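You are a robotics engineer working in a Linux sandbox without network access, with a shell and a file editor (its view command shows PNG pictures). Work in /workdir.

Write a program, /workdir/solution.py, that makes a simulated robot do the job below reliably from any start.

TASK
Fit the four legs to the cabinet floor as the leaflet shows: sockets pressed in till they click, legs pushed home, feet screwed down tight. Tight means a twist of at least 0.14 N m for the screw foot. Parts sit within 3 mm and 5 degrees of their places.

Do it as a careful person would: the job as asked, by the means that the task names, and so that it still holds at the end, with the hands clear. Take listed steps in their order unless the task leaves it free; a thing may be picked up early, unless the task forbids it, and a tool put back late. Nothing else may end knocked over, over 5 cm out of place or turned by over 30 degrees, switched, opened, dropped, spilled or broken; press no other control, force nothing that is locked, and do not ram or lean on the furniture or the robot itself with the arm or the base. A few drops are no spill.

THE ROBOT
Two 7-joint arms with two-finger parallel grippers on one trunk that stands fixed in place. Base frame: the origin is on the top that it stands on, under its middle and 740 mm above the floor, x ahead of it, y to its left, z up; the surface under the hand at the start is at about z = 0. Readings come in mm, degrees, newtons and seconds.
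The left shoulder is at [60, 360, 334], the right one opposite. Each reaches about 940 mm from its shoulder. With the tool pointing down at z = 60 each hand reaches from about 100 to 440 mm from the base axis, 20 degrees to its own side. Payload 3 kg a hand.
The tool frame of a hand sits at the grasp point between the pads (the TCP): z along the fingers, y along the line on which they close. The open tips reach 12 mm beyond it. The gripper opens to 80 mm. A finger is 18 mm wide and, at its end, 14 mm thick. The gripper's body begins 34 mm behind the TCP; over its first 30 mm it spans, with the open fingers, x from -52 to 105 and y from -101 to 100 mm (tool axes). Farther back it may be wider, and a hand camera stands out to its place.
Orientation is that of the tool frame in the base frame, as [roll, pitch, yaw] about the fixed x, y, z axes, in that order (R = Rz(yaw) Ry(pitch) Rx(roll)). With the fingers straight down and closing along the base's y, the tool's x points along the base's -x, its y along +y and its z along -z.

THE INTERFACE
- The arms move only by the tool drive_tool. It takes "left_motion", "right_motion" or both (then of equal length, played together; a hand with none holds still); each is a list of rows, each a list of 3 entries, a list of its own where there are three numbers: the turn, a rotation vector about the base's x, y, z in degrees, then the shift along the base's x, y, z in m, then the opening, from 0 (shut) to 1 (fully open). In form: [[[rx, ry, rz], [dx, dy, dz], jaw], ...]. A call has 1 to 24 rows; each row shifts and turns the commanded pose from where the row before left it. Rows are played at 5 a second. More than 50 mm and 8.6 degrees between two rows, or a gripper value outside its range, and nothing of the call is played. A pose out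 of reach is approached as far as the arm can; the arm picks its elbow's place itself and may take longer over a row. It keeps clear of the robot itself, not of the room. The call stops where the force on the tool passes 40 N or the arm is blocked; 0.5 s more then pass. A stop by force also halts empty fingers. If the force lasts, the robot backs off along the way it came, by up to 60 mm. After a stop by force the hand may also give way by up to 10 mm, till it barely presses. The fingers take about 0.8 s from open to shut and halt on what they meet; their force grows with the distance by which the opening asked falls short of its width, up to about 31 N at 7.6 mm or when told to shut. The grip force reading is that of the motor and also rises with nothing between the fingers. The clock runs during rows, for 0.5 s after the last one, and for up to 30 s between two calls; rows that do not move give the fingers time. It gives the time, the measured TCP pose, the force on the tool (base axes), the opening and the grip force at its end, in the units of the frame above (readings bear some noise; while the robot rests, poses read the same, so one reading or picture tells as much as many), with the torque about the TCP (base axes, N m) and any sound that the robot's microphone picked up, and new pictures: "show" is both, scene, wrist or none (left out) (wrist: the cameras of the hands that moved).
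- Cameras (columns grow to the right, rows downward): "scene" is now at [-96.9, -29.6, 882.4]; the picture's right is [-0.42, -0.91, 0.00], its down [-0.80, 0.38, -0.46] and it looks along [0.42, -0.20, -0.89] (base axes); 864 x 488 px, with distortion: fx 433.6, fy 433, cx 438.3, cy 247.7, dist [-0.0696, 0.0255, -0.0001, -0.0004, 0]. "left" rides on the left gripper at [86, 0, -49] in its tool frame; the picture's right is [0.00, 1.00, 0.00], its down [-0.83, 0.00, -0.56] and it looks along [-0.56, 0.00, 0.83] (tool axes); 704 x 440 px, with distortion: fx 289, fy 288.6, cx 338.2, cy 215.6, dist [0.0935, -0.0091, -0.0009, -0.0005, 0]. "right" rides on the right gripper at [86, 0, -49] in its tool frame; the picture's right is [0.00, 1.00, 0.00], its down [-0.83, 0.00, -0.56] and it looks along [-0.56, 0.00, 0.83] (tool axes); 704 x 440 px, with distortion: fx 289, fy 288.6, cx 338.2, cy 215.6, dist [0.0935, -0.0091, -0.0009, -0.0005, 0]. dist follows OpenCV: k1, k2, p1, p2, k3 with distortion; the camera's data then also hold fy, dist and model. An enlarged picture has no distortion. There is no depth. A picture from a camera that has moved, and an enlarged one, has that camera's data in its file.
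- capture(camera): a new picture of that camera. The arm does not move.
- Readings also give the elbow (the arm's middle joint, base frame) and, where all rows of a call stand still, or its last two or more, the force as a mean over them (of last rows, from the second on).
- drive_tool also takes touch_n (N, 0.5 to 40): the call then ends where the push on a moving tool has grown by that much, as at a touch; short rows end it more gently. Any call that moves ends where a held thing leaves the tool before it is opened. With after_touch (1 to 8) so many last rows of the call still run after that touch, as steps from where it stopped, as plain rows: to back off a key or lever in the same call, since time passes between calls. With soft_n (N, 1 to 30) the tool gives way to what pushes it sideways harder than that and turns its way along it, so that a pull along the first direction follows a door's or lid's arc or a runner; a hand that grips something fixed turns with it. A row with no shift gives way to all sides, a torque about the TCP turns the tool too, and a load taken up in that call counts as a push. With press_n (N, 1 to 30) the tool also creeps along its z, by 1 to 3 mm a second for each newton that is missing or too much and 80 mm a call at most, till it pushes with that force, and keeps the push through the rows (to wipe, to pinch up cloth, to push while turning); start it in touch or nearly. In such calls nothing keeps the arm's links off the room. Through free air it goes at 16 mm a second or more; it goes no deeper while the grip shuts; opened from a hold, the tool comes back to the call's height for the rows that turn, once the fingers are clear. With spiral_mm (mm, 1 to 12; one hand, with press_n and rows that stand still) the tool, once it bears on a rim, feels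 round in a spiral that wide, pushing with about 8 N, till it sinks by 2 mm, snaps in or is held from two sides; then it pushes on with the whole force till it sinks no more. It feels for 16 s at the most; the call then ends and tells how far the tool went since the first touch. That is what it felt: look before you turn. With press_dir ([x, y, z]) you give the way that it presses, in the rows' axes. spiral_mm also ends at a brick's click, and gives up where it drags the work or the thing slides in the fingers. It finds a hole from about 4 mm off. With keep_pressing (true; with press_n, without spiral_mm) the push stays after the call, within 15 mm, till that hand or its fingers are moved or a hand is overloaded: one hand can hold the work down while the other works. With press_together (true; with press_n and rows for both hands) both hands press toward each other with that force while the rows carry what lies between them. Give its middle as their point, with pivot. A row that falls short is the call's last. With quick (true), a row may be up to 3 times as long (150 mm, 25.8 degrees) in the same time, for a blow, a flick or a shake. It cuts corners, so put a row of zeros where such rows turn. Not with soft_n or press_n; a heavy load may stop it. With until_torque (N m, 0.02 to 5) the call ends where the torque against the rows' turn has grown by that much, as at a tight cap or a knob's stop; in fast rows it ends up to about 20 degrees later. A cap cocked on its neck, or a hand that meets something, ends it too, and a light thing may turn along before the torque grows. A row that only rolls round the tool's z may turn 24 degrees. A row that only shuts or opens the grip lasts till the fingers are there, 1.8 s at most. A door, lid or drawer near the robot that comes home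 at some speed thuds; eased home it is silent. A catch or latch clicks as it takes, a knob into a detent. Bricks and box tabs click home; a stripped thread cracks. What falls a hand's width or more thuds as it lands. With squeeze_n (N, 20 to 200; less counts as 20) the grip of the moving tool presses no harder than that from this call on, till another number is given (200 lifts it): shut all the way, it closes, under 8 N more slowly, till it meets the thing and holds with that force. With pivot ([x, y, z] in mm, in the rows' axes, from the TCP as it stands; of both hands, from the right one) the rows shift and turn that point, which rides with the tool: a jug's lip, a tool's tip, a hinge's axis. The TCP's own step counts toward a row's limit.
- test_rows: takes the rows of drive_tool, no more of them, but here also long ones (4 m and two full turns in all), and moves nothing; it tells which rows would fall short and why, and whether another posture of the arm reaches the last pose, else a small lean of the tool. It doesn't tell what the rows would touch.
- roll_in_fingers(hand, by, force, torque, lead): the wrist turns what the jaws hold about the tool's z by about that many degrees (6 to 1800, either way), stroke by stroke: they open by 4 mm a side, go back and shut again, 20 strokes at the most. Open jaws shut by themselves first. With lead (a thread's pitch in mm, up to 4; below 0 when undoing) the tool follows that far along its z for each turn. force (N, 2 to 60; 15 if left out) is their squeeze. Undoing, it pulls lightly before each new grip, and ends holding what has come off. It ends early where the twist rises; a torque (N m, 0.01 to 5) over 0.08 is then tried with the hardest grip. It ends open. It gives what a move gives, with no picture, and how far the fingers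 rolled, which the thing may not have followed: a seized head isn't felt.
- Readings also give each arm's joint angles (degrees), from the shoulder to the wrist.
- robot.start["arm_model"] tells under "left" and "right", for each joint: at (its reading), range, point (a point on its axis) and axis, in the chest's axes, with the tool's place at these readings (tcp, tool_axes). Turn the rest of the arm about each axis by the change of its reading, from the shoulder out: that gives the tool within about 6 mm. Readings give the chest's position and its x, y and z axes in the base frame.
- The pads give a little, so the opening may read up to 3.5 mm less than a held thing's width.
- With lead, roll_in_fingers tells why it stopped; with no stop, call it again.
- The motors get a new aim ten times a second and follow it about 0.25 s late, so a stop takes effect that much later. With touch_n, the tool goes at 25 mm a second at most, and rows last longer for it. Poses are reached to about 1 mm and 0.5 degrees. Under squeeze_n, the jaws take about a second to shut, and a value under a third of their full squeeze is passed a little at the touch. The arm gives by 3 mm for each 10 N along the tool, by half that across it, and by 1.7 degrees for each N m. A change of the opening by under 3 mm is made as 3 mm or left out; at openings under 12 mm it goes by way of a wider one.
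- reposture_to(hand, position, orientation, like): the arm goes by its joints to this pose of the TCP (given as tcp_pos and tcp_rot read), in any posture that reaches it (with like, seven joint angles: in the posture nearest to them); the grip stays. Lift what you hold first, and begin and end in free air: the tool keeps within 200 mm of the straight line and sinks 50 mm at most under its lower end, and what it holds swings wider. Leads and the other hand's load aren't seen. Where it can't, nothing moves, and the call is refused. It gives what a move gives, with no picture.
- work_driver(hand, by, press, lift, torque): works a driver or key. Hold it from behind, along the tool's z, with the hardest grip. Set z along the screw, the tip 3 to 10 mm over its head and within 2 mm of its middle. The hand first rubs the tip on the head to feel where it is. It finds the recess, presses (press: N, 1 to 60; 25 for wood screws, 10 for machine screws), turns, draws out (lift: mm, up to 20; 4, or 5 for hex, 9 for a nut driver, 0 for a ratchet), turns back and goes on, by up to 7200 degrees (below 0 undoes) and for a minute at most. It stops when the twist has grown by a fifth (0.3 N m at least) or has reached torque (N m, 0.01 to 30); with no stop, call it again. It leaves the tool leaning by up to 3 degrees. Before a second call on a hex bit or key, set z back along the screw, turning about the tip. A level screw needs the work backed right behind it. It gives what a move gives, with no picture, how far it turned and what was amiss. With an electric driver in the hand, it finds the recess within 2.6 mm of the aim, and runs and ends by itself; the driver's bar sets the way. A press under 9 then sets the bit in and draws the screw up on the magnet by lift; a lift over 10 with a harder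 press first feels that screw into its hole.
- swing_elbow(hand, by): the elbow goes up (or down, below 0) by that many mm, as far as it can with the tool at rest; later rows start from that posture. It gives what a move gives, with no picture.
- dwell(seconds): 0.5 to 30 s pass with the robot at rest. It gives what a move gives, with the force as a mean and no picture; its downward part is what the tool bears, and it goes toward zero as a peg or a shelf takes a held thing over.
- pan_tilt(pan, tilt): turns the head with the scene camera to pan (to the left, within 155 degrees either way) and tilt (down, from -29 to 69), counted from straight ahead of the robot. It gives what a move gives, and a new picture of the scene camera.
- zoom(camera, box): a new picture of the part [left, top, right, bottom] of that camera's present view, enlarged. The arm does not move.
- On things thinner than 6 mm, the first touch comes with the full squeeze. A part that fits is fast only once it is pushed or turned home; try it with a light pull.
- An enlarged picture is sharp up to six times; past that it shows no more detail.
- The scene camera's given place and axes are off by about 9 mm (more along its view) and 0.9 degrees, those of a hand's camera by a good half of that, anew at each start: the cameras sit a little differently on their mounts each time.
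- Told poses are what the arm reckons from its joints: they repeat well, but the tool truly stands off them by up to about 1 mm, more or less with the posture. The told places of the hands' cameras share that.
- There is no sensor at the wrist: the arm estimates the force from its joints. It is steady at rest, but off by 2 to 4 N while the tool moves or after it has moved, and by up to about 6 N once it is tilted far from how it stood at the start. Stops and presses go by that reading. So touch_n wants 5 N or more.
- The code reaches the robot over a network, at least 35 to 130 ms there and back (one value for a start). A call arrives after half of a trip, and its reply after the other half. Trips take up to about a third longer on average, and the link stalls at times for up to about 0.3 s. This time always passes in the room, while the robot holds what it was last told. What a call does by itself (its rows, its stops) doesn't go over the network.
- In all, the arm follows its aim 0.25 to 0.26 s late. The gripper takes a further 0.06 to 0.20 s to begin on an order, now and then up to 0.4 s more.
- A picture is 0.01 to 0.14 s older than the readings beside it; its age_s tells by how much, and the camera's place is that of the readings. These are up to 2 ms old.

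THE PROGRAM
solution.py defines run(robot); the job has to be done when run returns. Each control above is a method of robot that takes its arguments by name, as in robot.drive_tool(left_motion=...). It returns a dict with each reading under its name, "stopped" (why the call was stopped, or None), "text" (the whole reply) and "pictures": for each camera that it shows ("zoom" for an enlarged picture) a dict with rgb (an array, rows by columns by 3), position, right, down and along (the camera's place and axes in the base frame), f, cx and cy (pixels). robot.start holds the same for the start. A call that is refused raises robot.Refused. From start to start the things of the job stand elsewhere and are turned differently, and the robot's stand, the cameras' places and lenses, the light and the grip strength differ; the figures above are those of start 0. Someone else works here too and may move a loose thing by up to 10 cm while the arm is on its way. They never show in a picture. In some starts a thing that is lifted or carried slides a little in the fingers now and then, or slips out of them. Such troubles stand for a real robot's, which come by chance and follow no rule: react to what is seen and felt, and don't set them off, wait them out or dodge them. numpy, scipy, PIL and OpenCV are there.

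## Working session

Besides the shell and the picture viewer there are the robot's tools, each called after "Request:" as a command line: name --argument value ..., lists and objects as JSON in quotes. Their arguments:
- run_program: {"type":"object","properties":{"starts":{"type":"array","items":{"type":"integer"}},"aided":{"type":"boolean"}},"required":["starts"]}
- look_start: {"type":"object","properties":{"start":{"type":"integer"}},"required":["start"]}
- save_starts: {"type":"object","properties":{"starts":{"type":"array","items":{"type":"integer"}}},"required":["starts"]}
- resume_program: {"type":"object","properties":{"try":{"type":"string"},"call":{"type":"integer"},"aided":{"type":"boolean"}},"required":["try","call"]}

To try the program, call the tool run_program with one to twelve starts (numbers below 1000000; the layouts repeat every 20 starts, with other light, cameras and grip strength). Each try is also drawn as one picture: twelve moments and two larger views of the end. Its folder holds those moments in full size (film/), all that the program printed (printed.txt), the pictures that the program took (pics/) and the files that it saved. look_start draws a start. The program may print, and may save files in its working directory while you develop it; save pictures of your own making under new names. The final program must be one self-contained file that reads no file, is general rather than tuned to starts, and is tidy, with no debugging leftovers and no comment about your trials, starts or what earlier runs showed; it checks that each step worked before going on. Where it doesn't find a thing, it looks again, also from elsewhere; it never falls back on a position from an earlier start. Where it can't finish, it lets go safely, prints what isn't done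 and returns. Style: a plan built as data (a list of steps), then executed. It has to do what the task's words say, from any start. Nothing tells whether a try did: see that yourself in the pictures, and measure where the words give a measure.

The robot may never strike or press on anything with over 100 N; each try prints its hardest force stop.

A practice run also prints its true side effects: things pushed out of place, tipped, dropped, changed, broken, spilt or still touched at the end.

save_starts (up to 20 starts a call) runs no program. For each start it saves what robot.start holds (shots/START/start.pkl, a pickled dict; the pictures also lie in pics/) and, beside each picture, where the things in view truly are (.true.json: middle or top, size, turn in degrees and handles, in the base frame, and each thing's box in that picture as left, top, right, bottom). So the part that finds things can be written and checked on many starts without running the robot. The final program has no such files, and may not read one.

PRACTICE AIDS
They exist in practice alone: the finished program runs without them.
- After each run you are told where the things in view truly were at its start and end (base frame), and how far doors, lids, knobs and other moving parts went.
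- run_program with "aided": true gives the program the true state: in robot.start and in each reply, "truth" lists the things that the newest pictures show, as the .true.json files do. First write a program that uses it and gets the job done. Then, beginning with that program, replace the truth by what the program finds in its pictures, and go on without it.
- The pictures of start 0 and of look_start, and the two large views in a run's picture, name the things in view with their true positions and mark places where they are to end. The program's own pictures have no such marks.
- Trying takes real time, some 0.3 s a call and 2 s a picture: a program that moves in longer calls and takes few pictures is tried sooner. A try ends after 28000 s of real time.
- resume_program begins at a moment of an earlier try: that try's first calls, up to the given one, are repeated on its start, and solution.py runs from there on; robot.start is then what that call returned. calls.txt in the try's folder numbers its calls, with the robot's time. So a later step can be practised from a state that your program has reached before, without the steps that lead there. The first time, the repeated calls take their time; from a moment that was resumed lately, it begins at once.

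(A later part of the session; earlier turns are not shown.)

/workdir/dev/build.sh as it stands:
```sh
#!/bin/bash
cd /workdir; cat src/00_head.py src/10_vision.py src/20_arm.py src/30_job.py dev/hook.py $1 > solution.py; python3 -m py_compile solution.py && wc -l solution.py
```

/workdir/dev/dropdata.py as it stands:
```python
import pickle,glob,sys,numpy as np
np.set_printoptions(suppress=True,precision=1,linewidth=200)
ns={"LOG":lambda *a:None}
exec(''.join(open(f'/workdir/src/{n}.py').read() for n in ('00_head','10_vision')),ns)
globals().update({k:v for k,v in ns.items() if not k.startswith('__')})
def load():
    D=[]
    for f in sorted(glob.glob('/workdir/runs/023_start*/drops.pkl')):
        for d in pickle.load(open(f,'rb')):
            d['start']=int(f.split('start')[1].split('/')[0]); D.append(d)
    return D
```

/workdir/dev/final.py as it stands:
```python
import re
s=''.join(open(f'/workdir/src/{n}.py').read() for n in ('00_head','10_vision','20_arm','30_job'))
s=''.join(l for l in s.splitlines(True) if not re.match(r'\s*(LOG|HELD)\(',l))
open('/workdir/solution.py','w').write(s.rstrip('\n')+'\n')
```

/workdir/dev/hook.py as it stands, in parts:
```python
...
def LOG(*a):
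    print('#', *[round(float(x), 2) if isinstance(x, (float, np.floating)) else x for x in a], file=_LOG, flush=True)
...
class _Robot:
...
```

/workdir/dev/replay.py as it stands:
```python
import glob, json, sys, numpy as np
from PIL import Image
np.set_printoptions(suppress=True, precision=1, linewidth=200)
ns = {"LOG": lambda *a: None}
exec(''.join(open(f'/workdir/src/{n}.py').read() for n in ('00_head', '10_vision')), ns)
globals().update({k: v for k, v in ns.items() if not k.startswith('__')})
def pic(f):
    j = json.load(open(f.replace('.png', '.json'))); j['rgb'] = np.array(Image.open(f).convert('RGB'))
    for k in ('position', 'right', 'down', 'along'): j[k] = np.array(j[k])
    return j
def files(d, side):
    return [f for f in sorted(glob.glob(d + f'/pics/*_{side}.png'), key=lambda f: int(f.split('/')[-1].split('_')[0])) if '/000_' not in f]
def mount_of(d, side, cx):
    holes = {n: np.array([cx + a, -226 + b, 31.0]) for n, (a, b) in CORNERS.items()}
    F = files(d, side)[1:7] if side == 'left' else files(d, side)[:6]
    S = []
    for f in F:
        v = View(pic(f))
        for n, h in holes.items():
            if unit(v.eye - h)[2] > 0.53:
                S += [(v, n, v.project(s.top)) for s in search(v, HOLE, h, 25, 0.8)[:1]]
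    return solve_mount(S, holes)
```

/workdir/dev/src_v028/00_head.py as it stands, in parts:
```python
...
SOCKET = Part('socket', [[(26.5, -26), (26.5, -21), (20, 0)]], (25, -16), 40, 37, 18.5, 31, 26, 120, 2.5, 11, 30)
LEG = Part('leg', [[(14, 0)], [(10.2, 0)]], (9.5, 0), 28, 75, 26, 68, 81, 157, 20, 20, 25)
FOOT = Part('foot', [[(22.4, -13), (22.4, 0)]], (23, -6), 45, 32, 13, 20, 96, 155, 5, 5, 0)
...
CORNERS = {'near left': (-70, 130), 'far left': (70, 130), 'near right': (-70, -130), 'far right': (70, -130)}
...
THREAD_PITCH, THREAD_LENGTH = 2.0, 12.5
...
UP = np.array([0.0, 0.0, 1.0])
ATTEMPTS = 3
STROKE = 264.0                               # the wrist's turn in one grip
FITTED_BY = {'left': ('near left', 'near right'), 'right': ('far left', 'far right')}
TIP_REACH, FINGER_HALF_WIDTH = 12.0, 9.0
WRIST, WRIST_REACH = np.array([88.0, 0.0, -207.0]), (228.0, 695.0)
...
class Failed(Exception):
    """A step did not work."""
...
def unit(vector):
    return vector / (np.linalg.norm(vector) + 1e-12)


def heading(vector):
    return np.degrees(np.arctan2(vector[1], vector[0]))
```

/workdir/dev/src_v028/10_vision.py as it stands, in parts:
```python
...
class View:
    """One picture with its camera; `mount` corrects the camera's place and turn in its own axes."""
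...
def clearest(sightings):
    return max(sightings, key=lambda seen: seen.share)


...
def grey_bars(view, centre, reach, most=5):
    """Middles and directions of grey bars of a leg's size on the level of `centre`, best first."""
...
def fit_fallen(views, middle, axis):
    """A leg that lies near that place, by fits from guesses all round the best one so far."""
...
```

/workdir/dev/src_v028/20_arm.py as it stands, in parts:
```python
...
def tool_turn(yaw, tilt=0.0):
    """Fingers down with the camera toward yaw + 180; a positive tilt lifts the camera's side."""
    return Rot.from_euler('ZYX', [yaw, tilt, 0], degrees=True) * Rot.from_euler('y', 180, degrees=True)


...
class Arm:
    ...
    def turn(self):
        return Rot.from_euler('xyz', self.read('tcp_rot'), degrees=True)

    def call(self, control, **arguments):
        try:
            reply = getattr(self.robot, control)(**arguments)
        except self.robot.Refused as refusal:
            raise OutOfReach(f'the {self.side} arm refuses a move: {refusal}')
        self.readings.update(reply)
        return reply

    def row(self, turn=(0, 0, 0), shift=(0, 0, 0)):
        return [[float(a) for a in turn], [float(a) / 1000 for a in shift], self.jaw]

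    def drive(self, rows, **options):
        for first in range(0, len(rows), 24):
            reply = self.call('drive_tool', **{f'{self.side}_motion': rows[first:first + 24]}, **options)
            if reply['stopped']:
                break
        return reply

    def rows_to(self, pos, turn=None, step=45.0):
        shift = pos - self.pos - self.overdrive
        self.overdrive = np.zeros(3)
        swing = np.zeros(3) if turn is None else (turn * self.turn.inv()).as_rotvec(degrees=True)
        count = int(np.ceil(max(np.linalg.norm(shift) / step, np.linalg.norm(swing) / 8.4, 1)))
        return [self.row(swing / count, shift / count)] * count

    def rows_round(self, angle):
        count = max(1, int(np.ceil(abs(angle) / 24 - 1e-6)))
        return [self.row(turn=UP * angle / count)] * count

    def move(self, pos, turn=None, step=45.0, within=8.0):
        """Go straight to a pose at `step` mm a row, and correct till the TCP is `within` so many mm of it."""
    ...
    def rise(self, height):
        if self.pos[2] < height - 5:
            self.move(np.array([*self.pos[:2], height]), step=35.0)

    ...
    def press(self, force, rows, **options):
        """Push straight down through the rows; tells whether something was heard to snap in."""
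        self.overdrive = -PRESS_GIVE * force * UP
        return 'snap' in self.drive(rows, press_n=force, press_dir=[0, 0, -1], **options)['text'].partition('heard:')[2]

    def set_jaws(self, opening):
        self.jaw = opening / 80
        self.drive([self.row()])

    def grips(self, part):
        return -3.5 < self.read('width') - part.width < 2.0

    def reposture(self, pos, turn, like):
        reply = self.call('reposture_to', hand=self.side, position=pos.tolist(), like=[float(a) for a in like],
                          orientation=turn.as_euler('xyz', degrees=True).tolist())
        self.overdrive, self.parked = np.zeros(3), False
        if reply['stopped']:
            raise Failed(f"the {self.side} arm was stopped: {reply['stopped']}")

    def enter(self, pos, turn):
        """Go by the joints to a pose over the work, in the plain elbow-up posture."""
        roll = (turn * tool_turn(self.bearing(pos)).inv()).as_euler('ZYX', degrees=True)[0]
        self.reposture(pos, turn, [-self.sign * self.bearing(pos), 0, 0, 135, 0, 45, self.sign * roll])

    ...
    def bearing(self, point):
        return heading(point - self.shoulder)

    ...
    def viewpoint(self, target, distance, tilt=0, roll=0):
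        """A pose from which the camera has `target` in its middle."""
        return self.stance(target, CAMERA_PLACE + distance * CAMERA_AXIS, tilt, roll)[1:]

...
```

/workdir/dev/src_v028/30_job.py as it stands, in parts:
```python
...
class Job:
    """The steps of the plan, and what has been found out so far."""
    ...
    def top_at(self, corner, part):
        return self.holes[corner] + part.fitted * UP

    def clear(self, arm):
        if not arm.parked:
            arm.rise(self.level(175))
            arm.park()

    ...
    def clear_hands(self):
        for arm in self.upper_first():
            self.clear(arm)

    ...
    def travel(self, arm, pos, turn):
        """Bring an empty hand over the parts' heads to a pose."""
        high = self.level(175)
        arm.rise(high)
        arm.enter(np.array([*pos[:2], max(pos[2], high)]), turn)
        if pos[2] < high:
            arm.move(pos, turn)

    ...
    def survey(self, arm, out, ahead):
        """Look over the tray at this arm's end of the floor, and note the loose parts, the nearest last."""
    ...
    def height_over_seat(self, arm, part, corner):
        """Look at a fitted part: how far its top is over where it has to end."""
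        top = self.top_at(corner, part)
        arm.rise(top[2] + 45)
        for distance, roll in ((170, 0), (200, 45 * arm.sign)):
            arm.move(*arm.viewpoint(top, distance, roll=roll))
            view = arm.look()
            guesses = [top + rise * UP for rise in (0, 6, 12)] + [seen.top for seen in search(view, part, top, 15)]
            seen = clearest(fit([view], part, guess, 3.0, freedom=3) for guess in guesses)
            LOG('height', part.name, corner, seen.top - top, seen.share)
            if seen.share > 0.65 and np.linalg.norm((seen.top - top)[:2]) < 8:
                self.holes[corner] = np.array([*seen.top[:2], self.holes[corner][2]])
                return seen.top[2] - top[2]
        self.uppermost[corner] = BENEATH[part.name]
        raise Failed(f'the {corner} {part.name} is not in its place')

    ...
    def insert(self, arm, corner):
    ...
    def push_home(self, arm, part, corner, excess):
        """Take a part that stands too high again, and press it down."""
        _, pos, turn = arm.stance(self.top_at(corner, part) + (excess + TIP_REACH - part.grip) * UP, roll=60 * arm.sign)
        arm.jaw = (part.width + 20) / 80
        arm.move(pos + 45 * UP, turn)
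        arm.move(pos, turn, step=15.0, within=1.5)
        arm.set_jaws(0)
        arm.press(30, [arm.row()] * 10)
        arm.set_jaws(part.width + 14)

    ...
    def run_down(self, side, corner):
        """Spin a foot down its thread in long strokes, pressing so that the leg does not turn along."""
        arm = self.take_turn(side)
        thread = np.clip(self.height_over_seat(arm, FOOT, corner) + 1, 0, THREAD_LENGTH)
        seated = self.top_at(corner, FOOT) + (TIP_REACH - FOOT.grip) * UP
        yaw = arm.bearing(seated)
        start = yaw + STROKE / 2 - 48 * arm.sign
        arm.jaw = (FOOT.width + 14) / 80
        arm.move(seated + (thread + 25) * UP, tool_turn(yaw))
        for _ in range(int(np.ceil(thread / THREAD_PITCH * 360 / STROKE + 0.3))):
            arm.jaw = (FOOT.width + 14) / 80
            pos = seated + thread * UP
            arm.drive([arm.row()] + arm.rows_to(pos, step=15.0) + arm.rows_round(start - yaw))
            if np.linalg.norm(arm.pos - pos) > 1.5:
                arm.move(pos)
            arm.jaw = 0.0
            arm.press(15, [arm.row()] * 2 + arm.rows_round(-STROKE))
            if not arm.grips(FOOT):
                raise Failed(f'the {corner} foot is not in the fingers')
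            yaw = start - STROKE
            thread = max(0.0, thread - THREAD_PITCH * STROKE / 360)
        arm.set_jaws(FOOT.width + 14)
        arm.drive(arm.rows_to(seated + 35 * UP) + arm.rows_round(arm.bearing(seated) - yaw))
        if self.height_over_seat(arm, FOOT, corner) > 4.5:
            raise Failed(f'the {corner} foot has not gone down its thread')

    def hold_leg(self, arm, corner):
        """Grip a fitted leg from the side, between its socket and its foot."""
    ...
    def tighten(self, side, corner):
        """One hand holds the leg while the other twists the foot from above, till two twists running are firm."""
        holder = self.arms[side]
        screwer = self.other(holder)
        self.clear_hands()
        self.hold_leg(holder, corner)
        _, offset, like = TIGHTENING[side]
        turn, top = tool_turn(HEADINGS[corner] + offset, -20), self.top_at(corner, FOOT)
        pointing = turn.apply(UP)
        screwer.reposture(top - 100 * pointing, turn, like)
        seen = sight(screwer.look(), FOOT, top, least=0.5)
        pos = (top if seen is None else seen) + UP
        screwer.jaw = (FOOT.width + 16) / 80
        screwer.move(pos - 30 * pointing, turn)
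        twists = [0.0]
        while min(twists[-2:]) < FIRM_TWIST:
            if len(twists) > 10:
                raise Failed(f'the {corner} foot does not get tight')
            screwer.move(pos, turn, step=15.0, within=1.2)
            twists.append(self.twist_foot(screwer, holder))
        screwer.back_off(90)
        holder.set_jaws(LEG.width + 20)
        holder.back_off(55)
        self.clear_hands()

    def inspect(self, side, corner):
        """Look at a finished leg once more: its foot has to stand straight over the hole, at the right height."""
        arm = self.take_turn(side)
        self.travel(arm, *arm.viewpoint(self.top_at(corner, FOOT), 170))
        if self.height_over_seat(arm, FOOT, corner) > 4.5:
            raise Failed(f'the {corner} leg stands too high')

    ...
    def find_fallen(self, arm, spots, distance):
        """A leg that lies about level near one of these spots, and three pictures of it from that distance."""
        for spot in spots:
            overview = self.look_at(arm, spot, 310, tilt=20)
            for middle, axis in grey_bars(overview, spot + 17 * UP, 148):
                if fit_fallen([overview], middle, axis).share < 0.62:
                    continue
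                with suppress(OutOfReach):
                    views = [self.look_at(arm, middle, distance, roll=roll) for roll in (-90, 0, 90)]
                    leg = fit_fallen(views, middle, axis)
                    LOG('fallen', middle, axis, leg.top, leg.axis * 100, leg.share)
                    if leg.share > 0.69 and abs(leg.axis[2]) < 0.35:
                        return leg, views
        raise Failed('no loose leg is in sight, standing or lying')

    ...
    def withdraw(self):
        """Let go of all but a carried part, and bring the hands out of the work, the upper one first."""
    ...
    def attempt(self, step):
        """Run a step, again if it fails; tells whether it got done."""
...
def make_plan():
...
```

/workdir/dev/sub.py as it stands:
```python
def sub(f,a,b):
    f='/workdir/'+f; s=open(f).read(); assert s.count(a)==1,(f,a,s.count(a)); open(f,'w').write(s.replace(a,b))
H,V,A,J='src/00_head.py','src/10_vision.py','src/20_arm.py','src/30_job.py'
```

```bash
cd /workdir/dev && python3 - <<'EOF' 2>&1 | cut -c1-200
from dropdata import *
import replay,time
D=load()
groups={}
for d in D:
    if d['tag'][0]=='close': groups.setdefault((d['start'],tuple(d['target']['centre'])),[]).append(d)
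ov={(d['start'],d['side']):d for d in D if d['tag']==('survey',300,0)}
cases=[]
for (s,c),g in groups.items():
    o=ov[s,g[0]['side']]; v=View(o['picture'],o['mount']); mid=np.mean(list(o['holes'].values()),0)
    sg=1 if o['side']=='left' else -1
    bars=[b for b in grey_bars(v,mid+[0,sg*300,17],148) if np.linalg.norm((b[0]-c)[:2])<40]
    if bars: cases.append((s,np.array(c),v,bars[0],[View(d['picture'],d['mount']) for d in g]))
    elif s in (31,32,33):
        b=[b for b in grey_bars(v,mid+[70,sg*300,17],148) if np.linalg.norm((b[0]-c)[:2])<45]
        print(s,c,'further out:',[(x[0],round(fit_fallen([v],*x).share,2)) for x in b])
        if b: cases.append((s,np.array(c),v,b[0],[View(d['picture'],d['mount']) for d in g]))
d='/workdir/runs/028_start67'
m,h,s=replay.mount_of(d,'left',321)
V=lambda i: View(replay.pic(f'{d}/pics/{i}_left.png'),m)
v=V(210); cases.append((67,np.array([462,-33,26.]),v,grey_bars(v,np.array([321,74,48.]),148)[0],[V(212),V(214),V(216)]))
for s,c,v,(m,ax),views in cases:
    f0=fit_fallen([v],m,ax); line=(f0.top-v.eye)/(v.eye-f0.top)[2]
    t=time.time(); out=[]
    for z in (48,26,14):
        f=fit_fallen(views,f0.top+(f0.top[2]-z)*line,unit(f0.axis*[1,1,0])); out.append(f'{f.share:.2f} err {np.linalg.norm(f.top-c):4.1f} az {f.axis[2]:5.2f}')
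    print(s,c,' | '.join(out),round(time.time()-t,1))
EOF
```

```text
31 (503.0, 1.0, 14.0) further out: []
32 (480.0, -473.0, 42.0) further out: [(array([ 472.2, -473.7,   48.5]), np.float64(0.59))]
33 (474.0, -485.0, 42.0) further out: [(array([ 470.9, -486.5,   48.1]), np.float64(0.46))]
33 (477.0, -564.0, 40.0) further out: [(array([ 474.9, -564.5,   48.1]), np.float64(0.55))]
26 [474.  58.  50.] 0.85 err  0.6 az  0.00 | 0.48 err 53.2 az  0.02 | 0.56 err 26.5 az -0.01 1.7
26 [ 463. -543.   50.] 0.70 err  1.2 az  0.04 | 0.49 err 22.0 az  0.04 | 0.43 err 34.9 az  0.15 1.7
27 [444.  62.  50.] 0.80 err  0.6 az  0.02 | 0.51 err 20.6 az -0.37 | 0.38 err 52.1 az  0.26 1.8
27 [ 371. -478.   50.] 0.79 err  1.1 az  0.00 | 0.45 err 10.1 az  0.61 | 0.45 err 16.9 az  0.51 1.8
27 [ 410. -595.   50.] 0.78 err  1.4 az -0.03 | 0.39 err 53.5 az -0.27 | 0.33 err 60.3 az -0.33 1.8
28 [375. -20.  26.] 0.40 err 25.6 az -0.33 | 0.77 err  1.1 az -0.00 | 0.76 err  1.0 az -0.01 1.8
28 [ 399. -590.   50.] 0.79 err  0.4 az -0.00 | 0.50 err 29.2 az -0.73 | 0.34 err 64.2 az -0.29 1.8
29 [393. 136.  50.] 0.83 err  0.5 az -0.01 | 0.83 err  0.5 az -0.00 | 0.46 err 25.4 az -0.62 1.7
29 [396.  17.  50.] 0.82 err  1.2 az -0.01 | 0.41 err 29.3 az -0.53 | 0.36 err 65.3 az -0.46 1.9
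29 [ 417. -436.   47.] 0.80 err  0.5 az -0.27 | 0.63 err  3.5 az -0.18 | 0.39 err 36.5 az -0.25 1.9
29 [ 421. -549.   50.] 0.92 err  0.4 az  0.01 | 0.45 err 54.0 az -0.02 | 0.39 err 65.6 az  0.00 1.9
30 [457.  24.  50.] 0.81 err  1.2 az  0.00 | 0.36 err 46.6 az -0.11 | 0.38 err 50.3 az -0.02 1.7
30 [ 399. -494.   50.] 0.83 err  1.1 az -0.01 | 0.49 err 23.4 az -0.09 | 0.45 err 51.8 az  0.00 1.9
30 [ 447. -557.   50.] 0.83 err  1.2 az  0.03 | 0.48 err 48.9 az -0.10 | 0.31 err 62.9 az  0.24 1.5
31 [422.  94.  50.] 0.83 err  1.0 az -0.03 | 0.82 err  1.0 az -0.03 | 0.27 err 61.0 az  0.44 1.6
31 [ 404. -464.   50.] 0.78 err  0.9 az  0.01 | 0.77 err  0.8 az  0.01 | 0.35 err 29.5 az  0.05 1.6
31 [ 448. -591.   50.] 0.74 err  0.7 az  0.00 | 0.74 err  0.7 az  0.00 | 0.39 err 43.5 az -0.02 1.8
32 [412. 104.  50.] 0.84 err  1.2 az -0.04 | 0.84 err  1.2 az -0.04 | 0.46 err 26.9 az -0.01 1.9
32 [400.  40.  50.] 0.87 err  0.7 az  0.02 | 0.48 err 48.9 az  0.27 | 0.45 err 41.7 az -0.07 1.9
32 [ 480. -473.   42.] 0.80 err  0.9 az -0.44 | 0.79 err  0.9 az -0.44 | 0.44 err 19.3 az  0.12 1.9
32 [ 411. -546.   50.] 0.43 err 14.4 az  0.02 | 0.38 err 40.1 az -0.13 | 0.41 err 27.3 az -0.68 1.9
33 [399.  12.  50.] 0.79 err  1.7 az -0.02 | 0.43 err 11.5 az  0.06 | 0.39 err 38.0 az  0.19 1.9
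33 [ 474. -485.   42.] 0.57 err  4.3 az  0.66 | 0.33 err 16.6 az  0.10 | 0.34 err 32.0 az  0.30 1.9
33 [ 477. -564.   40.] 0.64 err  2.5 az -0.57 | 0.49 err 12.2 az -0.35 | 0.34 err 41.8 az  0.08 2.0
34 [443.   9.  50.] 0.77 err  1.3 az -0.02 | 0.39 err 30.5 az  0.46 | 0.41 err 55.7 az -0.10 1.6
34 [ 402. -484.   50.] 0.81 err  1.0 az -0.01 | 0.81 err  1.0 az -0.01 | 0.45 err 80.1 az  0.09 1.6
35 [473. 136.  63.] 0.37 err 25.3 az  0.02 | 0.40 err 43.1 az -0.52 | 0.41 err 44.8 az -0.58 1.7
35 [469. -15.  48.] 0.78 err  1.8 az  0.28 | 0.43 err 52.2 az  0.30 | 0.41 err 47.0 az -0.09 1.6
67 [462. -33.  26.] 0.50 err  5.5 az  0.05 | 0.63 err  6.0 az -0.14 | 0.71 err  1.9 az  0.04 1.6
```

```bash
cd /workdir && cat > /tmp/t3.py <<'EOF'
import sys
sys.path.insert(0, '/workdir/dev')
from sub import *
sub(J, """                    leg = fit_fallen(views, middle, axis)
                    LOG('fallen', middle, axis, leg.top, leg.axis * 100, leg.share)
                    if leg.share > 0.69 and abs(leg.axis[2]) < 0.35:
""", """                    deeper = (middle - overview.eye) / (overview.eye - middle)[2]
                    leg = clearest(fit_fallen(views, middle + depth * deeper, axis) for depth in (0, 12, 24, 36))
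                    LOG('fallen', middle, axis, leg.top, leg.axis * 100, leg.share)
                    if leg.share > 0.66 and abs(leg.axis[2]) < 0.35:
""")
sub(J, """        for distance, roll in ((170, 0), (200, 45 * arm.sign)):
            arm.move(*arm.viewpoint(top, distance, roll=roll))
""", """        for distance, roll in ((170, EASY_ROLL), (200, 2 * EASY_ROLL)):
            arm.move(*arm.viewpoint(top, distance, roll=roll * arm.sign))
""")
sub(J, """        yaw = arm.bearing(seated)
        start = yaw + STROKE / 2 - 48 * arm.sign
        arm.jaw = (FOOT.width + 14) / 80
        arm.move(seated + (thread + 25) * UP, tool_turn(yaw))
        for _ in range(int(np.ceil(thread / THREAD_PITCH * 360 / STROKE + 0.3))):
            arm.jaw = (FOOT.width + 14) / 80
            pos = seated + thread * UP
            arm.drive([arm.row()] + arm.rows_to(pos, step=15.0) + arm.rows_round(start - yaw))
            if np.linalg.norm(arm.pos - pos) > 1.5:
                arm.move(pos)
            arm.jaw = 0.0
            arm.press(15, [arm.row()] * 2 + arm.rows_round(-STROKE))
            if not arm.grips(FOOT):
                raise Failed(f'the {corner} foot is not in the fingers')
            yaw = start - STROKE
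            thread = max(0.0, thread - THREAD_PITCH * STROKE / 360)
        arm.set_jaws(FOOT.width + 14)
        arm.drive(arm.rows_to(seated + 35 * UP) + arm.rows_round(arm.bearing(seated) - yaw))
""", """        midway = tool_turn(arm.bearing(seated) - EASY_ROLL * arm.sign)
        arm.jaw = (FOOT.width + 14) / 80
        arm.move(seated + (thread + 25) * UP, midway)
        for _ in range(30):
            arm.jaw = (FOOT.width + 14) / 80
            pos = seated + max(thread, 0) * UP
            arm.drive([arm.row()] + arm.rows_to(pos, step=15.0) + arm.rows_round(STROKE / 2 - arm.yaw_from(midway)))
            if np.linalg.norm(arm.pos - pos) > 1.5:
                arm.move(pos)
            begun, arm.jaw = arm.yaw_from(midway), 0.0
            arm.press(15, [arm.row()] * 2 + arm.rows_round(-STROKE / 2 - begun))
            if not arm.grips(FOOT):
                raise Failed(f'the {corner} foot is not in the fingers')
            thread -= THREAD_PITCH * (begun - arm.yaw_from(midway)) / 360
            LOG('stroke', begun, arm.yaw_from(midway), thread)
            if thread < -0.4:
                break
        arm.set_jaws(FOOT.width + 14)
        arm.drive(arm.rows_to(seated + 35 * UP) + arm.rows_round(-arm.yaw_from(midway)))
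""")
sub(A, """    def call(self, control, **arguments):
""", """    def yaw_from(self, turn):
        \"\"\"How far the hand is turned about the upright from that orientation.\"\"\"
        return heading((self.turn * turn.inv()).apply([1, 0, 0]))

    def call(self, control, **arguments):
""")
sub(A, """        roll = (turn * tool_turn(self.bearing(pos)).inv()).as_euler('ZYX', degrees=True)[0]
""", """        roll = heading((turn * tool_turn(self.bearing(pos)).inv()).apply([1, 0, 0]))
""")
sub(H, """STROKE = 264.0                               # the wrist's turn in one grip
""", """STROKE = 264.0                               # the wrist's turn in one grip
EASY_ROLL = 48.0                             # the middle of that turn; it keeps a hand's width off the other arm
""")
sub(J, """        self.clear_hands()
        self.hold_leg(holder, corner)
""", """        self.clear_hands()
        if any(part is not FOOT for part in self.uppermost.values()):
            self.survey(holder, 300, 0)
            self.clear(holder)
            if any(self.stock[side].values()):
                raise Failed(f'a loose part stands in the way of the {side} hand')
        self.hold_leg(holder, corner)
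""")
sub(J, """        screwer.reposture(top - 100 * pointing, turn, like)
""", """        screwer.reposture(top - 100 * pointing + 25 * unit(self.middle - self.holes[corner]), turn, like)
        screwer.move(top - 100 * pointing, turn)
""")
sub(J, """        self.travel(arm, *arm.viewpoint(self.top_at(corner, FOOT), 170))
""", """        if arm.parked:
            self.travel(arm, *arm.viewpoint(self.middle + FOOT.fitted * UP, 170))
""")
EOF
python3 /tmp/t3.py && bash dev/build.sh && grep -n "parked" src/*.py
```

```text
1002 solution.py
src/20_arm.py:24:        self.parked = False
src/20_arm.py:115:        self.overdrive, self.parked = np.zeros(3), False
src/20_arm.py:125:        if not self.parked:
src/20_arm.py:128:            self.parked = True
src/30_job.py:37:        if not arm.parked:
src/30_job.py:379:        if arm.parked:
src/30_job.py:455:                elif not arm.parked:
```

```bash
cd /workdir && cat > /tmp/t4.py <<'EOF'
import sys
sys.path.insert(0, '/workdir/dev')
from sub import *
sub(J, """        if arm.parked:
            self.travel(arm, *arm.viewpoint(self.middle + FOOT.fitted * UP, 170))
        if self.height_over_seat(arm, FOOT, corner) > 4.5:
            raise Failed(f'the {corner} leg stands too high')
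""", """        if self.height_over_seat(arm, FOOT, corner) > 4.5:
            raise Failed(f'the {corner} leg stands too high')
""")
sub(J, """        top = self.top_at(corner, part)
        arm.rise(top[2] + 45)
""", """        top = self.top_at(corner, part)
        if arm.parked:
            self.travel(arm, *arm.viewpoint(self.middle + FOOT.fitted * UP, 170))
        arm.rise(top[2] + 45)
""")
sub(A, """        shift = pos - self.pos - self.overdrive
        self.overdrive = np.zeros(3)
""", """        shift = pos - self.pos - self.overdrive
        self.overdrive, self.parked = np.zeros(3), False
""")
sub(J, "roll=60 * arm.sign)\n        arm.jaw = (part.width + 20) / 80", "roll=60 * arm.sign)\n        arm.jaw = (part.width + 20) / 80")
EOF
python3 /tmp/t4.py && bash dev/build.sh && cat dev/tight.py | head -30
```

```text
1002 solution.py
import sys,re,glob,pickle,numpy as np
def load(f):
    out=[]
    with open(f,'rb') as h:
        while True:
            try: out.append(pickle.load(h))
            except EOFError: return out
for d in sorted(glob.glob(sys.argv[1])):
    caps=load(d+'/caps.pkl'); n=0; ev={}; step=None; holes=None
    for l in open(d+'/log.txt'):
        m=re.match(r'(\d+) ',l)
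        if m: n=int(m[1])
        if l.startswith('# mount'): holes=eval(l[l.index('{'):],{'array':np.array})
        if 'STEP' in l: step=l
        c=re.search(r'(near|far) (left|right)',step or '')
        if l.startswith('# HELD foot'): ev.setdefault(c[0],{})['in']=n
        if l.startswith('# released'): ev[c[0]]['done']=n; ev[c[0]]['rel']=l.split()[2:]
        if l.startswith('# height foot'): ev[c[0]].setdefault('run',n)
    def rel(cap,h):
        T=cap['truth'] or []
        g=lambda name:[t for t in T if t['name']==name and np.hypot(*(np.array(t['centre'])-h)[:2])<12]
        f,l=g('screw foot'),g('cabinet leg')
        return (f[0]['yaw']-l[0]['yaw']) if f and l else None
    for c,e in ev.items():
        if 'done' not in e: continue
        a=[rel(k,holes[c]) for k in caps if k['n']==e['in']][0]
        r=[rel(k,holes[c]) for k in caps if k['n']==e['run']][0]
        b=[x for x in (rel(k,holes[c]) for k in caps if k['n']>e['done']) if x is not None]
        w=lambda x:(x-a+180)%360-180
        print(d[5:],c,'after run',r is not None and w(r),'end',[w(x) for x in b[:1]],e['rel'])
```

Request:
run_program --starts '[67,69,71,64]' --aided true

```text
start 67: the program ran to its end; ended at 988 s after 617 calls; force stops 0; side effects: none; picture: runs/031_start67/film.png
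truly, at the start (base frame, mm): cabinet leg middle [426.0, 124.0, 62.0], turned -90.0 degrees; cabinet leg middle [426.0, 29.0, 62.0], turned -90.0 degrees; cabinet leg middle [426.0, -481.0, 62.0], turned -90.0 degrees; cabinet leg middle [426.0, -576.0, 62.0], turned -90.0 degrees; leg socket middle [216.0, 124.0, 44.0], turned -90.0 degrees; screw foot middle [321.0, 124.0, 35.0], turned -90.0 degrees; leg socket middle [216.0, 29.0, 44.0], turned -90.0 degrees; screw foot middle [321.0, 29.0, 35.0], turned -90.0 degrees; leg socket middle [216.0, -481.0, 44.0], turned -90.0 degrees; screw foot middle [321.0, -481.0, 35.0], turned -90.0 degrees; leg socket middle [216.0, -576.0, 44.0], turned -90.0 degrees; screw foot middle [321.0, -576.0, 35.0], turned -90.0 degrees; carton leaflet middle [626.0, -55.0, 133.0], turned 90.0 degrees; cabinet floor middle [321.0, -226.0, 22.0], turned -90.0 degrees; legs kit board middle [321.0, -226.0, 18.0], turned -90.0 degrees; legs leaflet middle [594.0, -523.0, 133.0], turned -90.0 degrees
truly, at the end (base frame, mm): cabinet leg middle [253.0, -96.0, 75.0], turned 3.0 degrees; cabinet leg middle [253.0, -356.0, 75.0], turned -65.0 degrees; cabinet leg middle [394.0, -97.0, 75.0], turned 91.0 degrees; cabinet leg middle [392.0, -356.0, 75.0], turned 65.0 degrees; leg socket middle [253.0, -96.0, 39.0], turned -102.0 degrees; screw foot middle [253.0, -96.0, 111.0], turned 3.0 degrees; leg socket middle [253.0, -356.0, 39.0], turned -161.0 degrees; screw foot middle [253.0, -356.0, 111.0], turned -56.0 degrees; leg socket middle [393.0, -97.0, 39.0], turned 46.0 degrees; screw foot middle [394.0, -97.0, 111.0], turned 97.0 degrees; leg socket middle [393.0, -357.0, 39.0], turned -36.0 degrees; screw foot middle [392.0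, -356.0, 111.0], turned 74.0 degrees; legs leaflet middle [594.0, -523.0, 133.0], turned -90.0 degrees
truly, parts that move: parts carton back top flap turns from 90 (shut) to 0 (open) degrees: 0 at the start, 0 to 0 on the way, 0 at the end
All four legs are fitted and their feet are tight.

start 69: the program ran to its end; ended at 1009 s after 649 calls; force stops 0; side effects: none; picture: runs/031_start69/film.png
truly, at the start (base frame, mm): cabinet leg middle [426.0, 124.0, 62.0], turned -90.0 degrees; cabinet leg middle [426.0, 29.0, 62.0], turned -90.0 degrees; cabinet leg middle [426.0, -481.0, 62.0], turned -90.0 degrees; cabinet leg middle [426.0, -576.0, 62.0], turned -90.0 degrees; leg socket middle [216.0, 124.0, 44.0], turned -90.0 degrees; screw foot middle [321.0, 124.0, 35.0], turned -90.0 degrees; leg socket middle [216.0, 29.0, 44.0], turned -90.0 degrees; screw foot middle [321.0, 29.0, 35.0], turned -90.0 degrees; leg socket middle [216.0, -481.0, 44.0], turned -90.0 degrees; screw foot middle [321.0, -481.0, 35.0], turned -90.0 degrees; leg socket middle [216.0, -576.0, 44.0], turned -90.0 degrees; screw foot middle [321.0, -576.0, 35.0], turned -90.0 degrees; carton leaflet middle [626.0, -55.0, 133.0], turned 90.0 degrees; legs leaflet middle [596.0, -549.0, 133.0], turned -88.0 degrees; cabinet floor middle [321.0, -226.0, 22.0], turned -90.0 degrees; legs kit board middle [321.0, -226.0, 18.0], turned -90.0 degrees
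truly, at the end (base frame, mm): cabinet leg middle [250.0, -97.0, 75.0], turned 0.0 degrees; cabinet leg middle [251.0, -357.0, 75.0], turned -66.0 degrees; cabinet leg middle [390.0, -97.0, 75.0], turned 68.0 degrees; cabinet leg middle [392.0, -356.0, 75.0], turned 58.0 degrees; leg socket middle [250.0, -97.0, 39.0], turned -102.0 degrees; screw foot middle [250.0, -97.0, 111.0], turned 11.0 degrees; leg socket middle [251.0, -357.0, 39.0], turned -160.0 degrees; screw foot middle [251.0, -357.0, 111.0], turned -58.0 degrees; leg socket middle [390.0, -96.0, 39.0], turned 47.0 degrees; screw foot middle [390.0, -97.0, 111.0], turned 73.0 degrees; leg socket middle [391.0, -356.0, 39.0], turned -36.0 degrees; screw foot middle [392.0, -356.0, 111.0], turned 67.0 degrees; legs leaflet middle [596.0, -549.0, 133.0], turned -88.0 degrees
truly, parts that move: parts carton back top flap turns from 90 (shut) to 0 (open) degrees: 0 at the start, 0 to 0 on the way, 0 at the end
All four legs are fitted and their feet are tight.

start 71: the program ran to its end; ended at 974 s after 615 calls; force stops 0; side effects: none; picture: runs/031_start71/film.png
truly, at the start (base frame, mm): cabinet leg middle [426.0, 124.0, 62.0], turned -90.0 degrees; cabinet leg middle [426.0, 29.0, 62.0], turned -90.0 degrees; cabinet leg middle [426.0, -481.0, 62.0], turned -90.0 degrees; cabinet leg middle [426.0, -576.0, 62.0], turned -90.0 degrees; leg socket middle [216.0, 124.0, 44.0], turned -90.0 degrees; screw foot middle [321.0, 124.0, 35.0], turned -90.0 degrees; leg socket middle [216.0, 29.0, 44.0], turned -90.0 degrees; screw foot middle [321.0, 29.0, 35.0], turned -90.0 degrees; leg socket middle [216.0, -481.0, 44.0], turned -90.0 degrees; screw foot middle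 [321.0, -481.0, 35.0], turned -90.0 degrees; leg socket middle [216.0, -576.0, 44.0], turned -90.0 degrees; screw foot middle [321.0, -576.0, 35.0], turned -90.0 degrees; carton leaflet middle [626.0, -55.0, 133.0], turned 90.0 degrees; legs leaflet middle [594.0, -502.0, 133.0], turned -88.0 degrees; cabinet floor middle [321.0, -226.0, 22.0], turned -90.0 degrees; legs kit board middle [321.0, -226.0, 18.0], turned -90.0 degrees
truly, at the end (base frame, mm): cabinet leg middle [250.0, -97.0, 75.0], turned -2.0 degrees; cabinet leg middle [250.0, -357.0, 75.0], turned -134.0 degrees; cabinet leg middle [390.0, -96.0, 75.0], turned 92.0 degrees; cabinet leg middle [391.0, -357.0, 75.0], turned 66.0 degrees; leg socket middle [250.0, -97.0, 39.0], turned -102.0 degrees; screw foot middle [250.0, -97.0, 111.0], turned 7.0 degrees; leg socket middle [251.0, -357.0, 39.0], turned -160.0 degrees; screw foot middle [250.0, -357.0, 111.0], turned -126.0 degrees; leg socket middle [390.0, -97.0, 39.0], turned 46.0 degrees; screw foot middle [390.0, -96.0, 111.0], turned 98.0 degrees; leg socket middle [391.0, -357.0, 39.0], turned -36.0 degrees; screw foot middle [391.0, -357.0, 111.0], turned 75.0 degrees; legs leaflet middle [594.0, -502.0, 133.0], turned -88.0 degrees
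truly, parts that move: parts carton back top flap turns from 90 (shut) to 0 (open) degrees: 0 at the start, 0 to 0 on the way, 0 at the end
All four legs are fitted and their feet are tight.

start 64: the program ran to its end; ended at 1008 s after 614 calls; force stops 0; side effects: none; picture: runs/031_start64/film.png
truly, at the start (base frame, mm): cabinet leg middle [476.0, 124.0, 62.0], turned -90.0 degrees; cabinet leg middle [476.0, 29.0, 62.0], turned -90.0 degrees; cabinet leg middle [476.0, -481.0, 62.0], turned -90.0 degrees; cabinet leg middle [476.0, -576.0, 62.0], turned -90.0 degrees; leg socket middle [266.0, 124.0, 44.0], turned -90.0 degrees; screw foot middle [371.0, 124.0, 35.0], turned -90.0 degrees; leg socket middle [266.0, 29.0, 44.0], turned -90.0 degrees; screw foot middle [371.0, 29.0, 35.0], turned -90.0 degrees; leg socket middle [266.0, -481.0, 44.0], turned -90.0 degrees; screw foot middle [371.0, -481.0, 35.0], turned -90.0 degrees; leg socket middle [266.0, -576.0, 44.0], turned -90.0 degrees; screw foot middle [371.0, -576.0, 35.0], turned -90.0 degrees; carton leaflet middle [676.0, -55.0, 133.0], turned 90.0 degrees; legs leaflet middle [657.0, -557.0, 133.0], turned -88.0 degrees; cabinet floor middle [371.0, -226.0, 22.0], turned -90.0 degrees; legs kit board middle [371.0, -226.0, 18.0], turned -90.0 degrees
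truly, at the end (base frame, mm): cabinet leg middle [303.0, -96.0, 75.0], turned -2.0 degrees; cabinet leg middle [303.0, -356.0, 75.0], turned -6.0 degrees; cabinet leg middle [443.0, -97.0, 75.0], turned 72.0 degrees; cabinet leg middle [443.0, -357.0, 75.0], turned 65.0 degrees; leg socket middle [303.0, -96.0, 39.0], turned -107.0 degrees; screw foot middle [303.0, -96.0, 111.0], turned 7.0 degrees; leg socket middle [303.0, -356.0, 39.0], turned -104.0 degrees; screw foot middle [303.0, -356.0, 111.0], turned 1.0 degrees; leg socket middle [443.0, -97.0, 39.0], turned 39.0 degrees; screw foot middle [443.0, -97.0, 111.0], turned 77.0 degrees; leg socket middle [443.0, -357.0, 39.0], turned -44.0 degrees; screw foot middle [443.0, -357.0, 111.0], turned 73.0 degrees
truly, parts that move: parts carton back top flap turns from 90 (shut) to 0 (open) degrees: 0 at the start, 0 to 0 on the way, 0 at the end
All four legs are fitted and their feet are tight.
```

```bash
cd /workdir && python3 dev/tight.py 'runs/031*'; for f in runs/031*/log.txt; do echo $f; grep "^# stroke" $f | awk '{printf "%d/%d/%.1f ", $3,$4,$5} $5<-0.4{print ""}' | cut -c1-220; grep "^# height" $f | sed 's/[][]/ /g' | awk '{printf "%s:%s(%s) ", substr($3,1,1), $8, $9} END{print ""}'; grep -c "short by" $f; done
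```

```text
031_start64 far left after run 1.0 end [1.0] ['0.43', '0.41']
031_start64 far right after run 0.0 end [0.0] ['0.48', '0.46']
031_start64 near left after run -1.0 end [-1.0] ['0.5', '0.41']
031_start64 near right after run -1.0 end [-1.0] ['0.54', '0.42']
031_start67 far left after run 1.0 end [0.0] ['0.5', '0.49']
031_start67 far right after run 0.0 end [0.0] ['0.61', '0.56']
031_start67 near left after run -1.0 end [0.0] ['0.44', '0.52']
031_start67 near right after run 1.0 end [0.0] ['0.54', '0.53']
031_start69 far left after run -1.0 end [-1.0] ['0.49', '0.57']
031_start69 far right after run 0.0 end [0.0] ['0.53', '0.44']
031_start69 near left after run 0.0 end [-1.0] ['0.49', '0.65']
031_start69 near right after run 0.0 end [0.0] ['0.45', '0.48']
031_start71 far left after run 0.0 end [0.0] ['0.46', '0.43']
031_start71 far right after run 0.0 end [0.0] ['0.66', '0.67']
031_start71 near left after run -1.0 end [-1.0] ['0.68', '0.7']
031_start71 near right after run 0.0 end [0.0] ['0.45', '0.47']
runs/031_start64/log.txt
132/-132/11.0 131/-131/9.6 131/-132/8.1 132/-132/6.6 131/-131/5.2 131/-132/3.7 131/-131/2.2 132/-132/0.8 131/-131/-0.7 
132/-132/11.0 132/-132/9.6 132/-132/8.1 132/-132/6.6 131/-131/5.2 131/-131/3.7 131/-132/2.2 132/-132/0.8 131/-131/-0.7 
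132/-132/11.0 132/-132/9.6 131/-132/8.1 132/-132/6.6 131/-131/5.2 131/-131/3.7 132/-132/2.2 132/-132/0.7 131/-131/-0.7 
132/-132/11.0 131/-131/9.6 131/-132/8.1 132/-131/6.6 131/-132/5.2 131/-131/3.7 131/-131/2.2 131/-131/0.8 132/-131/-0.7 
s:0.5(1.0) s:0.2(1.0) s:0.5(0.94) s:-0.7(1.0) l:1.3(0.95) l:0.6(0.89) l:2.(0.93) l:1.8(0.96) f:13.1(0.8) f:12.8(0.8) f:1.6(0.86) f:12.7(0.88) f:12.9(0.88) f:1.1(0.91) f:12.9(0.95) f:13.(0.96) f:1.3(0.95) f:11.8(0.91) f:11.9(0.89) f:1.(0.86) f:1.(0.93) f:1.6(0.89) f:1.3(0.84) f:0.8(0.89) 
0
runs/031_start67/log.txt
132/-132/11.0 132/-132/9.6 132/-132/8.1 131/-131/6.6 131/-131/5.2 132/-132/3.7 131/-132/2.2 131/-132/0.8 132/-131/-0.7 
132/-131/11.0 131/-131/9.6 131/-131/8.1 132/-132/6.6 131/-131/5.2 132/-131/3.7 132/-132/2.2 131/-131/0.8 131/-131/-0.7 
132/-132/11.0 132/-132/9.6 132/-131/8.1 131/-131/6.6 132/-132/5.2 131/-132/3.7 132/-132/2.2 131/-131/0.8 132/-132/-0.7 
132/-132/11.0 131/-131/9.6 131/-131/8.1 131/-131/6.6 131/-131/5.2 131/-131/3.7 131/-132/2.2 131/-131/0.8 131/43/0.3 132/40/-0.2 131/46/-0.7 
s:0.5(1.0) s:0.1(1.0) s:0.1(0.94) s:-0.5(0.98) l:0.5(0.92) l:0.4(0.92) l:2.1(0.93) l:1.8(0.95) f:12.9(0.87) f:12.7(0.84) f:1.9(0.88) f:12.8(0.86) f:12.8(0.82) f:1.(0.91) f:12.5(0.89) f:12.2(0.89) f:0.4(0.89) f:12.1(0.89) f:11.7(0.82) f:0.9(0.82) f:0.5(0.93) f:0.9(0.8) f:1.5(0.86) f:0.8(0.82) 
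6
runs/031_start69/log.txt
132/-132/11.0 132/-132/9.6 132/-132/8.1 132/-131/6.6 131/-132/5.2 132/-131/3.7 131/-132/2.2 132/-132/0.8 131/-131/-0.7 
132/-132/11.0 131/-131/9.6 131/-132/8.1 131/-131/6.6 131/-131/5.2 131/-131/3.7 132/-132/2.2 131/-131/0.8 131/-131/-0.7 
132/-132/11.0 131/-131/9.6 131/-131/8.1 132/-132/6.6 132/-132/5.2 132/-131/3.7 131/-132/2.2 131/-131/0.8 131/-131/-0.7 
132/-132/11.0 132/-131/9.6 131/-131/8.1 131/-131/6.6 131/-132/5.2 132/-131/3.7 131/-131/2.2 131/45/1.8 131/43/1.3 132/-131/-0.2 131/46/-0.7 
s:0.9(1.0) s:0.7(1.0) s:0.9(0.94) s:0.7(1.0) l:0.3(0.92) l:0.8(0.98) l:1.8(0.94) l:1.8(0.94) f:13.9(0.89) f:13.7(0.88) f:3.5(0.89) f:13.(0.91) f:13.3(0.91) f:1.4(0.93) f:13.(0.8) f:13.1(0.89) f:1.8(0.89) f:12.8(0.8) f:13.(0.8) f:1.5(0.86) f:1.7(0.86) f:1.(0.82) f:2.2(0.89) f:1.4(0.89) 
6
runs/031_start71/log.txt
132/-132/11.0 131/-131/9.6 132/-132/8.1 132/-131/6.6 132/-132/5.2 132/-132/3.7 131/-131/2.2 132/-132/0.8 131/-131/-0.7 
132/-132/11.0 131/-132/9.6 132/-132/8.1 131/-131/6.6 132/-132/5.2 131/-131/3.7 132/-132/2.2 132/-132/0.8 132/-131/-0.7 
132/-132/11.0 132/-132/9.6 132/-132/8.1 132/-132/6.6 131/-132/5.2 132/-132/3.7 132/-132/2.2 131/-131/0.8 131/-132/-0.7 
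132/-132/11.0 132/-132/9.6 132/-131/8.1 131/-131/6.6 131/-131/5.2 132/-131/3.7 132/-131/2.2 131/-130/0.8 131/49/0.3 132/-129/-1.1 
s:0.(1.0) s:0.1(1.0) s:0.3(0.98) s:0.(1.0) l:0.4(0.91) l:1.7(0.94) l:1.3(0.97) l:1.4(0.97) f:12.5(0.88) f:12.3(0.87) f:1.4(0.82) f:12.2(0.84) f:12.1(0.82) f:0.4(0.82) f:12.5(0.91) f:12.7(0.91) f:0.9(0.95) f:12.4(0.86) f:12.6(0.88) f:1.4(0.86) f:1.1(0.95) f:1.3(0.82) f:1.4(0.86) f:0.2(0.84) 
6
```

```bash
cd /workdir && grep -c -i crack runs/027*/log.txt runs/031*/log.txt | grep -v ":0"; sed -n 157,168p runs/028_start67/calls.txt; cd dev && python3 - <<'EOF' > e13.py
from replay import *
d='/workdir/runs/028_start67'
m={s:mount_of(d,s,321)[0].round(2).tolist() for s in ('left','right')}
print(f'''

def run(robot):
    global _LOG, _R
    _LOG = open('log.txt', 'w'); _R = _Robot(robot)
    job = Job(_R)
    for side, m in {m}.items(): job.arms[side].mount = np.array(m)
    job.holes = {{n: np.array([321 + a, -226 + b, 31.0]) for n, (a, b) in CORNERS.items()}}
    job.uppermost = dict.fromkeys(CORNERS, SOCKET); job.uppermost['near left'] = LEG
    job.withdraw()
    for step in make_plan()[10:11]:
        print(step.title, job.attempt(step))
    job.clear_hands()
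''')
EOF
cd .. && bash dev/build.sh dev/e13.py
```

```text
157 206.2 s drive_tool
158 206.2 s capture
159 207.2 s drive_tool
160 209.0 s drive_tool
161 210.7 s drive_tool
162 211.8 s drive_tool
163 213.0 s drive_tool
164 213.9 s drive_tool
165 216.2 s reposture_to
166 218.5 s reposture_to
167 218.6 s capture
168 220.1 s reposture_to
1016 solution.py
```

Request:
resume_program --try "028_start67" --call 165 --aided true

```text
start 67: the program ran to its end; ended at 372 s after 95 calls; force stops 0; side effects: none; picture: runs/032_start67/film.png
truly, at the start (base frame, mm): cabinet leg middle [426.0, 124.0, 62.0], turned -90.0 degrees; cabinet leg middle [426.0, 29.0, 62.0], turned -90.0 degrees; cabinet leg middle [426.0, -481.0, 62.0], turned -90.0 degrees; cabinet leg middle [426.0, -576.0, 62.0], turned -90.0 degrees; leg socket middle [216.0, 124.0, 44.0], turned -90.0 degrees; screw foot middle [321.0, 124.0, 35.0], turned -90.0 degrees; leg socket middle [216.0, 29.0, 44.0], turned -90.0 degrees; screw foot middle [321.0, 29.0, 35.0], turned -90.0 degrees; leg socket middle [216.0, -481.0, 44.0], turned -90.0 degrees; screw foot middle [321.0, -481.0, 35.0], turned -90.0 degrees; leg socket middle [216.0, -576.0, 44.0], turned -90.0 degrees; screw foot middle [321.0, -576.0, 35.0], turned -90.0 degrees; carton leaflet middle [626.0, -55.0, 133.0], turned 90.0 degrees; cabinet floor middle [321.0, -226.0, 22.0], turned -90.0 degrees; legs kit board middle [321.0, -226.0, 18.0], turned -90.0 degrees; legs leaflet middle [594.0, -523.0, 133.0], turned -90.0 degrees
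truly, at the end (base frame, mm): cabinet leg middle [252.0, -96.0, 75.0], turned -124.0 degrees; cabinet leg middle [252.0, -356.0, 74.0], turned 139.0 degrees; cabinet leg middle [426.0, -481.0, 62.0], turned -90.0 degrees; cabinet leg middle [426.0, -576.0, 62.0], turned -90.0 degrees; leg socket middle [252.0, -96.0, 39.0], turned -101.0 degrees; screw foot middle [321.0, 124.0, 35.0], turned -90.0 degrees; leg socket middle [252.0, -356.0, 39.0], turned -160.0 degrees; screw foot middle [321.0, 29.0, 35.0], turned -90.0 degrees; leg socket middle [392.0, -95.0, 39.0], turned 52.0 degrees; screw foot middle [321.0, -481.0, 35.0], turned -90.0 degrees; leg socket middle [392.0, -355.0, 39.0], turned -35.0 degrees; screw foot middle [321.0, -576.0, 35.0], turned -90.0 degrees; legs leaflet middle [594.0, -523.0, 133.0], turned -90.0 degrees
truly, parts that move: parts carton front top flap turns from 90 (shut) to 0 (open) degrees: 0 at the start, 0 to 0 on the way, 0 at the end; parts carton back top flap turns from 90 (shut) to 0 (open) degrees: 0 at the start, 0 to 0 on the way, 0 at the end
push home the near right leg True
```

```bash
cd /workdir && python3 dev/final.py && awk 'length > 120 {print FILENAME": "FNR": "length}' solution.py; grep -n "LOG\|HELD\|truth\|open(" solution.py; diff dev/solution_v028.py solution.py | grep "^>" | cut -c1-130
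```

```text
> EASY_ROLL = 48.0                             # the middle of that turn; it keeps a hand's width off the other arm
>     def yaw_from(self, turn):
>         """How far the hand is turned about the upright from that orientation."""
>         return heading((self.turn * turn.inv()).apply([1, 0, 0]))
> 
>         self.overdrive, self.parked = np.zeros(3), False
>         roll = heading((turn * tool_turn(self.bearing(pos)).inv()).apply([1, 0, 0]))
>         if arm.parked:
>             self.travel(arm, *arm.viewpoint(self.middle + FOOT.fitted * UP, 170))
>         for distance, roll in ((170, EASY_ROLL), (200, 2 * EASY_ROLL)):
>             arm.move(*arm.viewpoint(top, distance, roll=roll * arm.sign))
>         midway = tool_turn(arm.bearing(seated) - EASY_ROLL * arm.sign)
>         arm.move(seated + (thread + 25) * UP, midway)
>         for _ in range(30):
>             pos = seated + max(thread, 0) * UP
>             arm.drive([arm.row()] + arm.rows_to(pos, step=15.0) + arm.rows_round(STROKE / 2 - arm.yaw_from(midway)))
>             begun, arm.jaw = arm.yaw_from(midway), 0.0
>             arm.press(15, [arm.row()] * 2 + arm.rows_round(-STROKE / 2 - begun))
>             thread -= THREAD_PITCH * (begun - arm.yaw_from(midway)) / 360
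>             if thread < -0.4:
>                 break
>         arm.drive(arm.rows_to(seated + 35 * UP) + arm.rows_round(-arm.yaw_from(midway)))
>         if any(part is not FOOT for part in self.uppermost.values()):
>             self.survey(holder, 300, 0)
>             self.clear(holder)
>             if any(self.stock[side].values()):
>                 raise Failed(f'a loose part stands in the way of the {side} hand')
>         screwer.reposture(top - 100 * pointing + 25 * unit(self.middle - self.holes[corner]), turn, like)
>         screwer.move(top - 100 * pointing, turn)
>                     deeper = (middle - overview.eye) / (overview.eye - middle)[2]
>                     leg = clearest(fit_fallen(views, middle + depth * deeper, axis) for depth in (0, 12, 24, 36))
>                     if leg.share > 0.66 and abs(leg.axis[2]) < 0.35:
```

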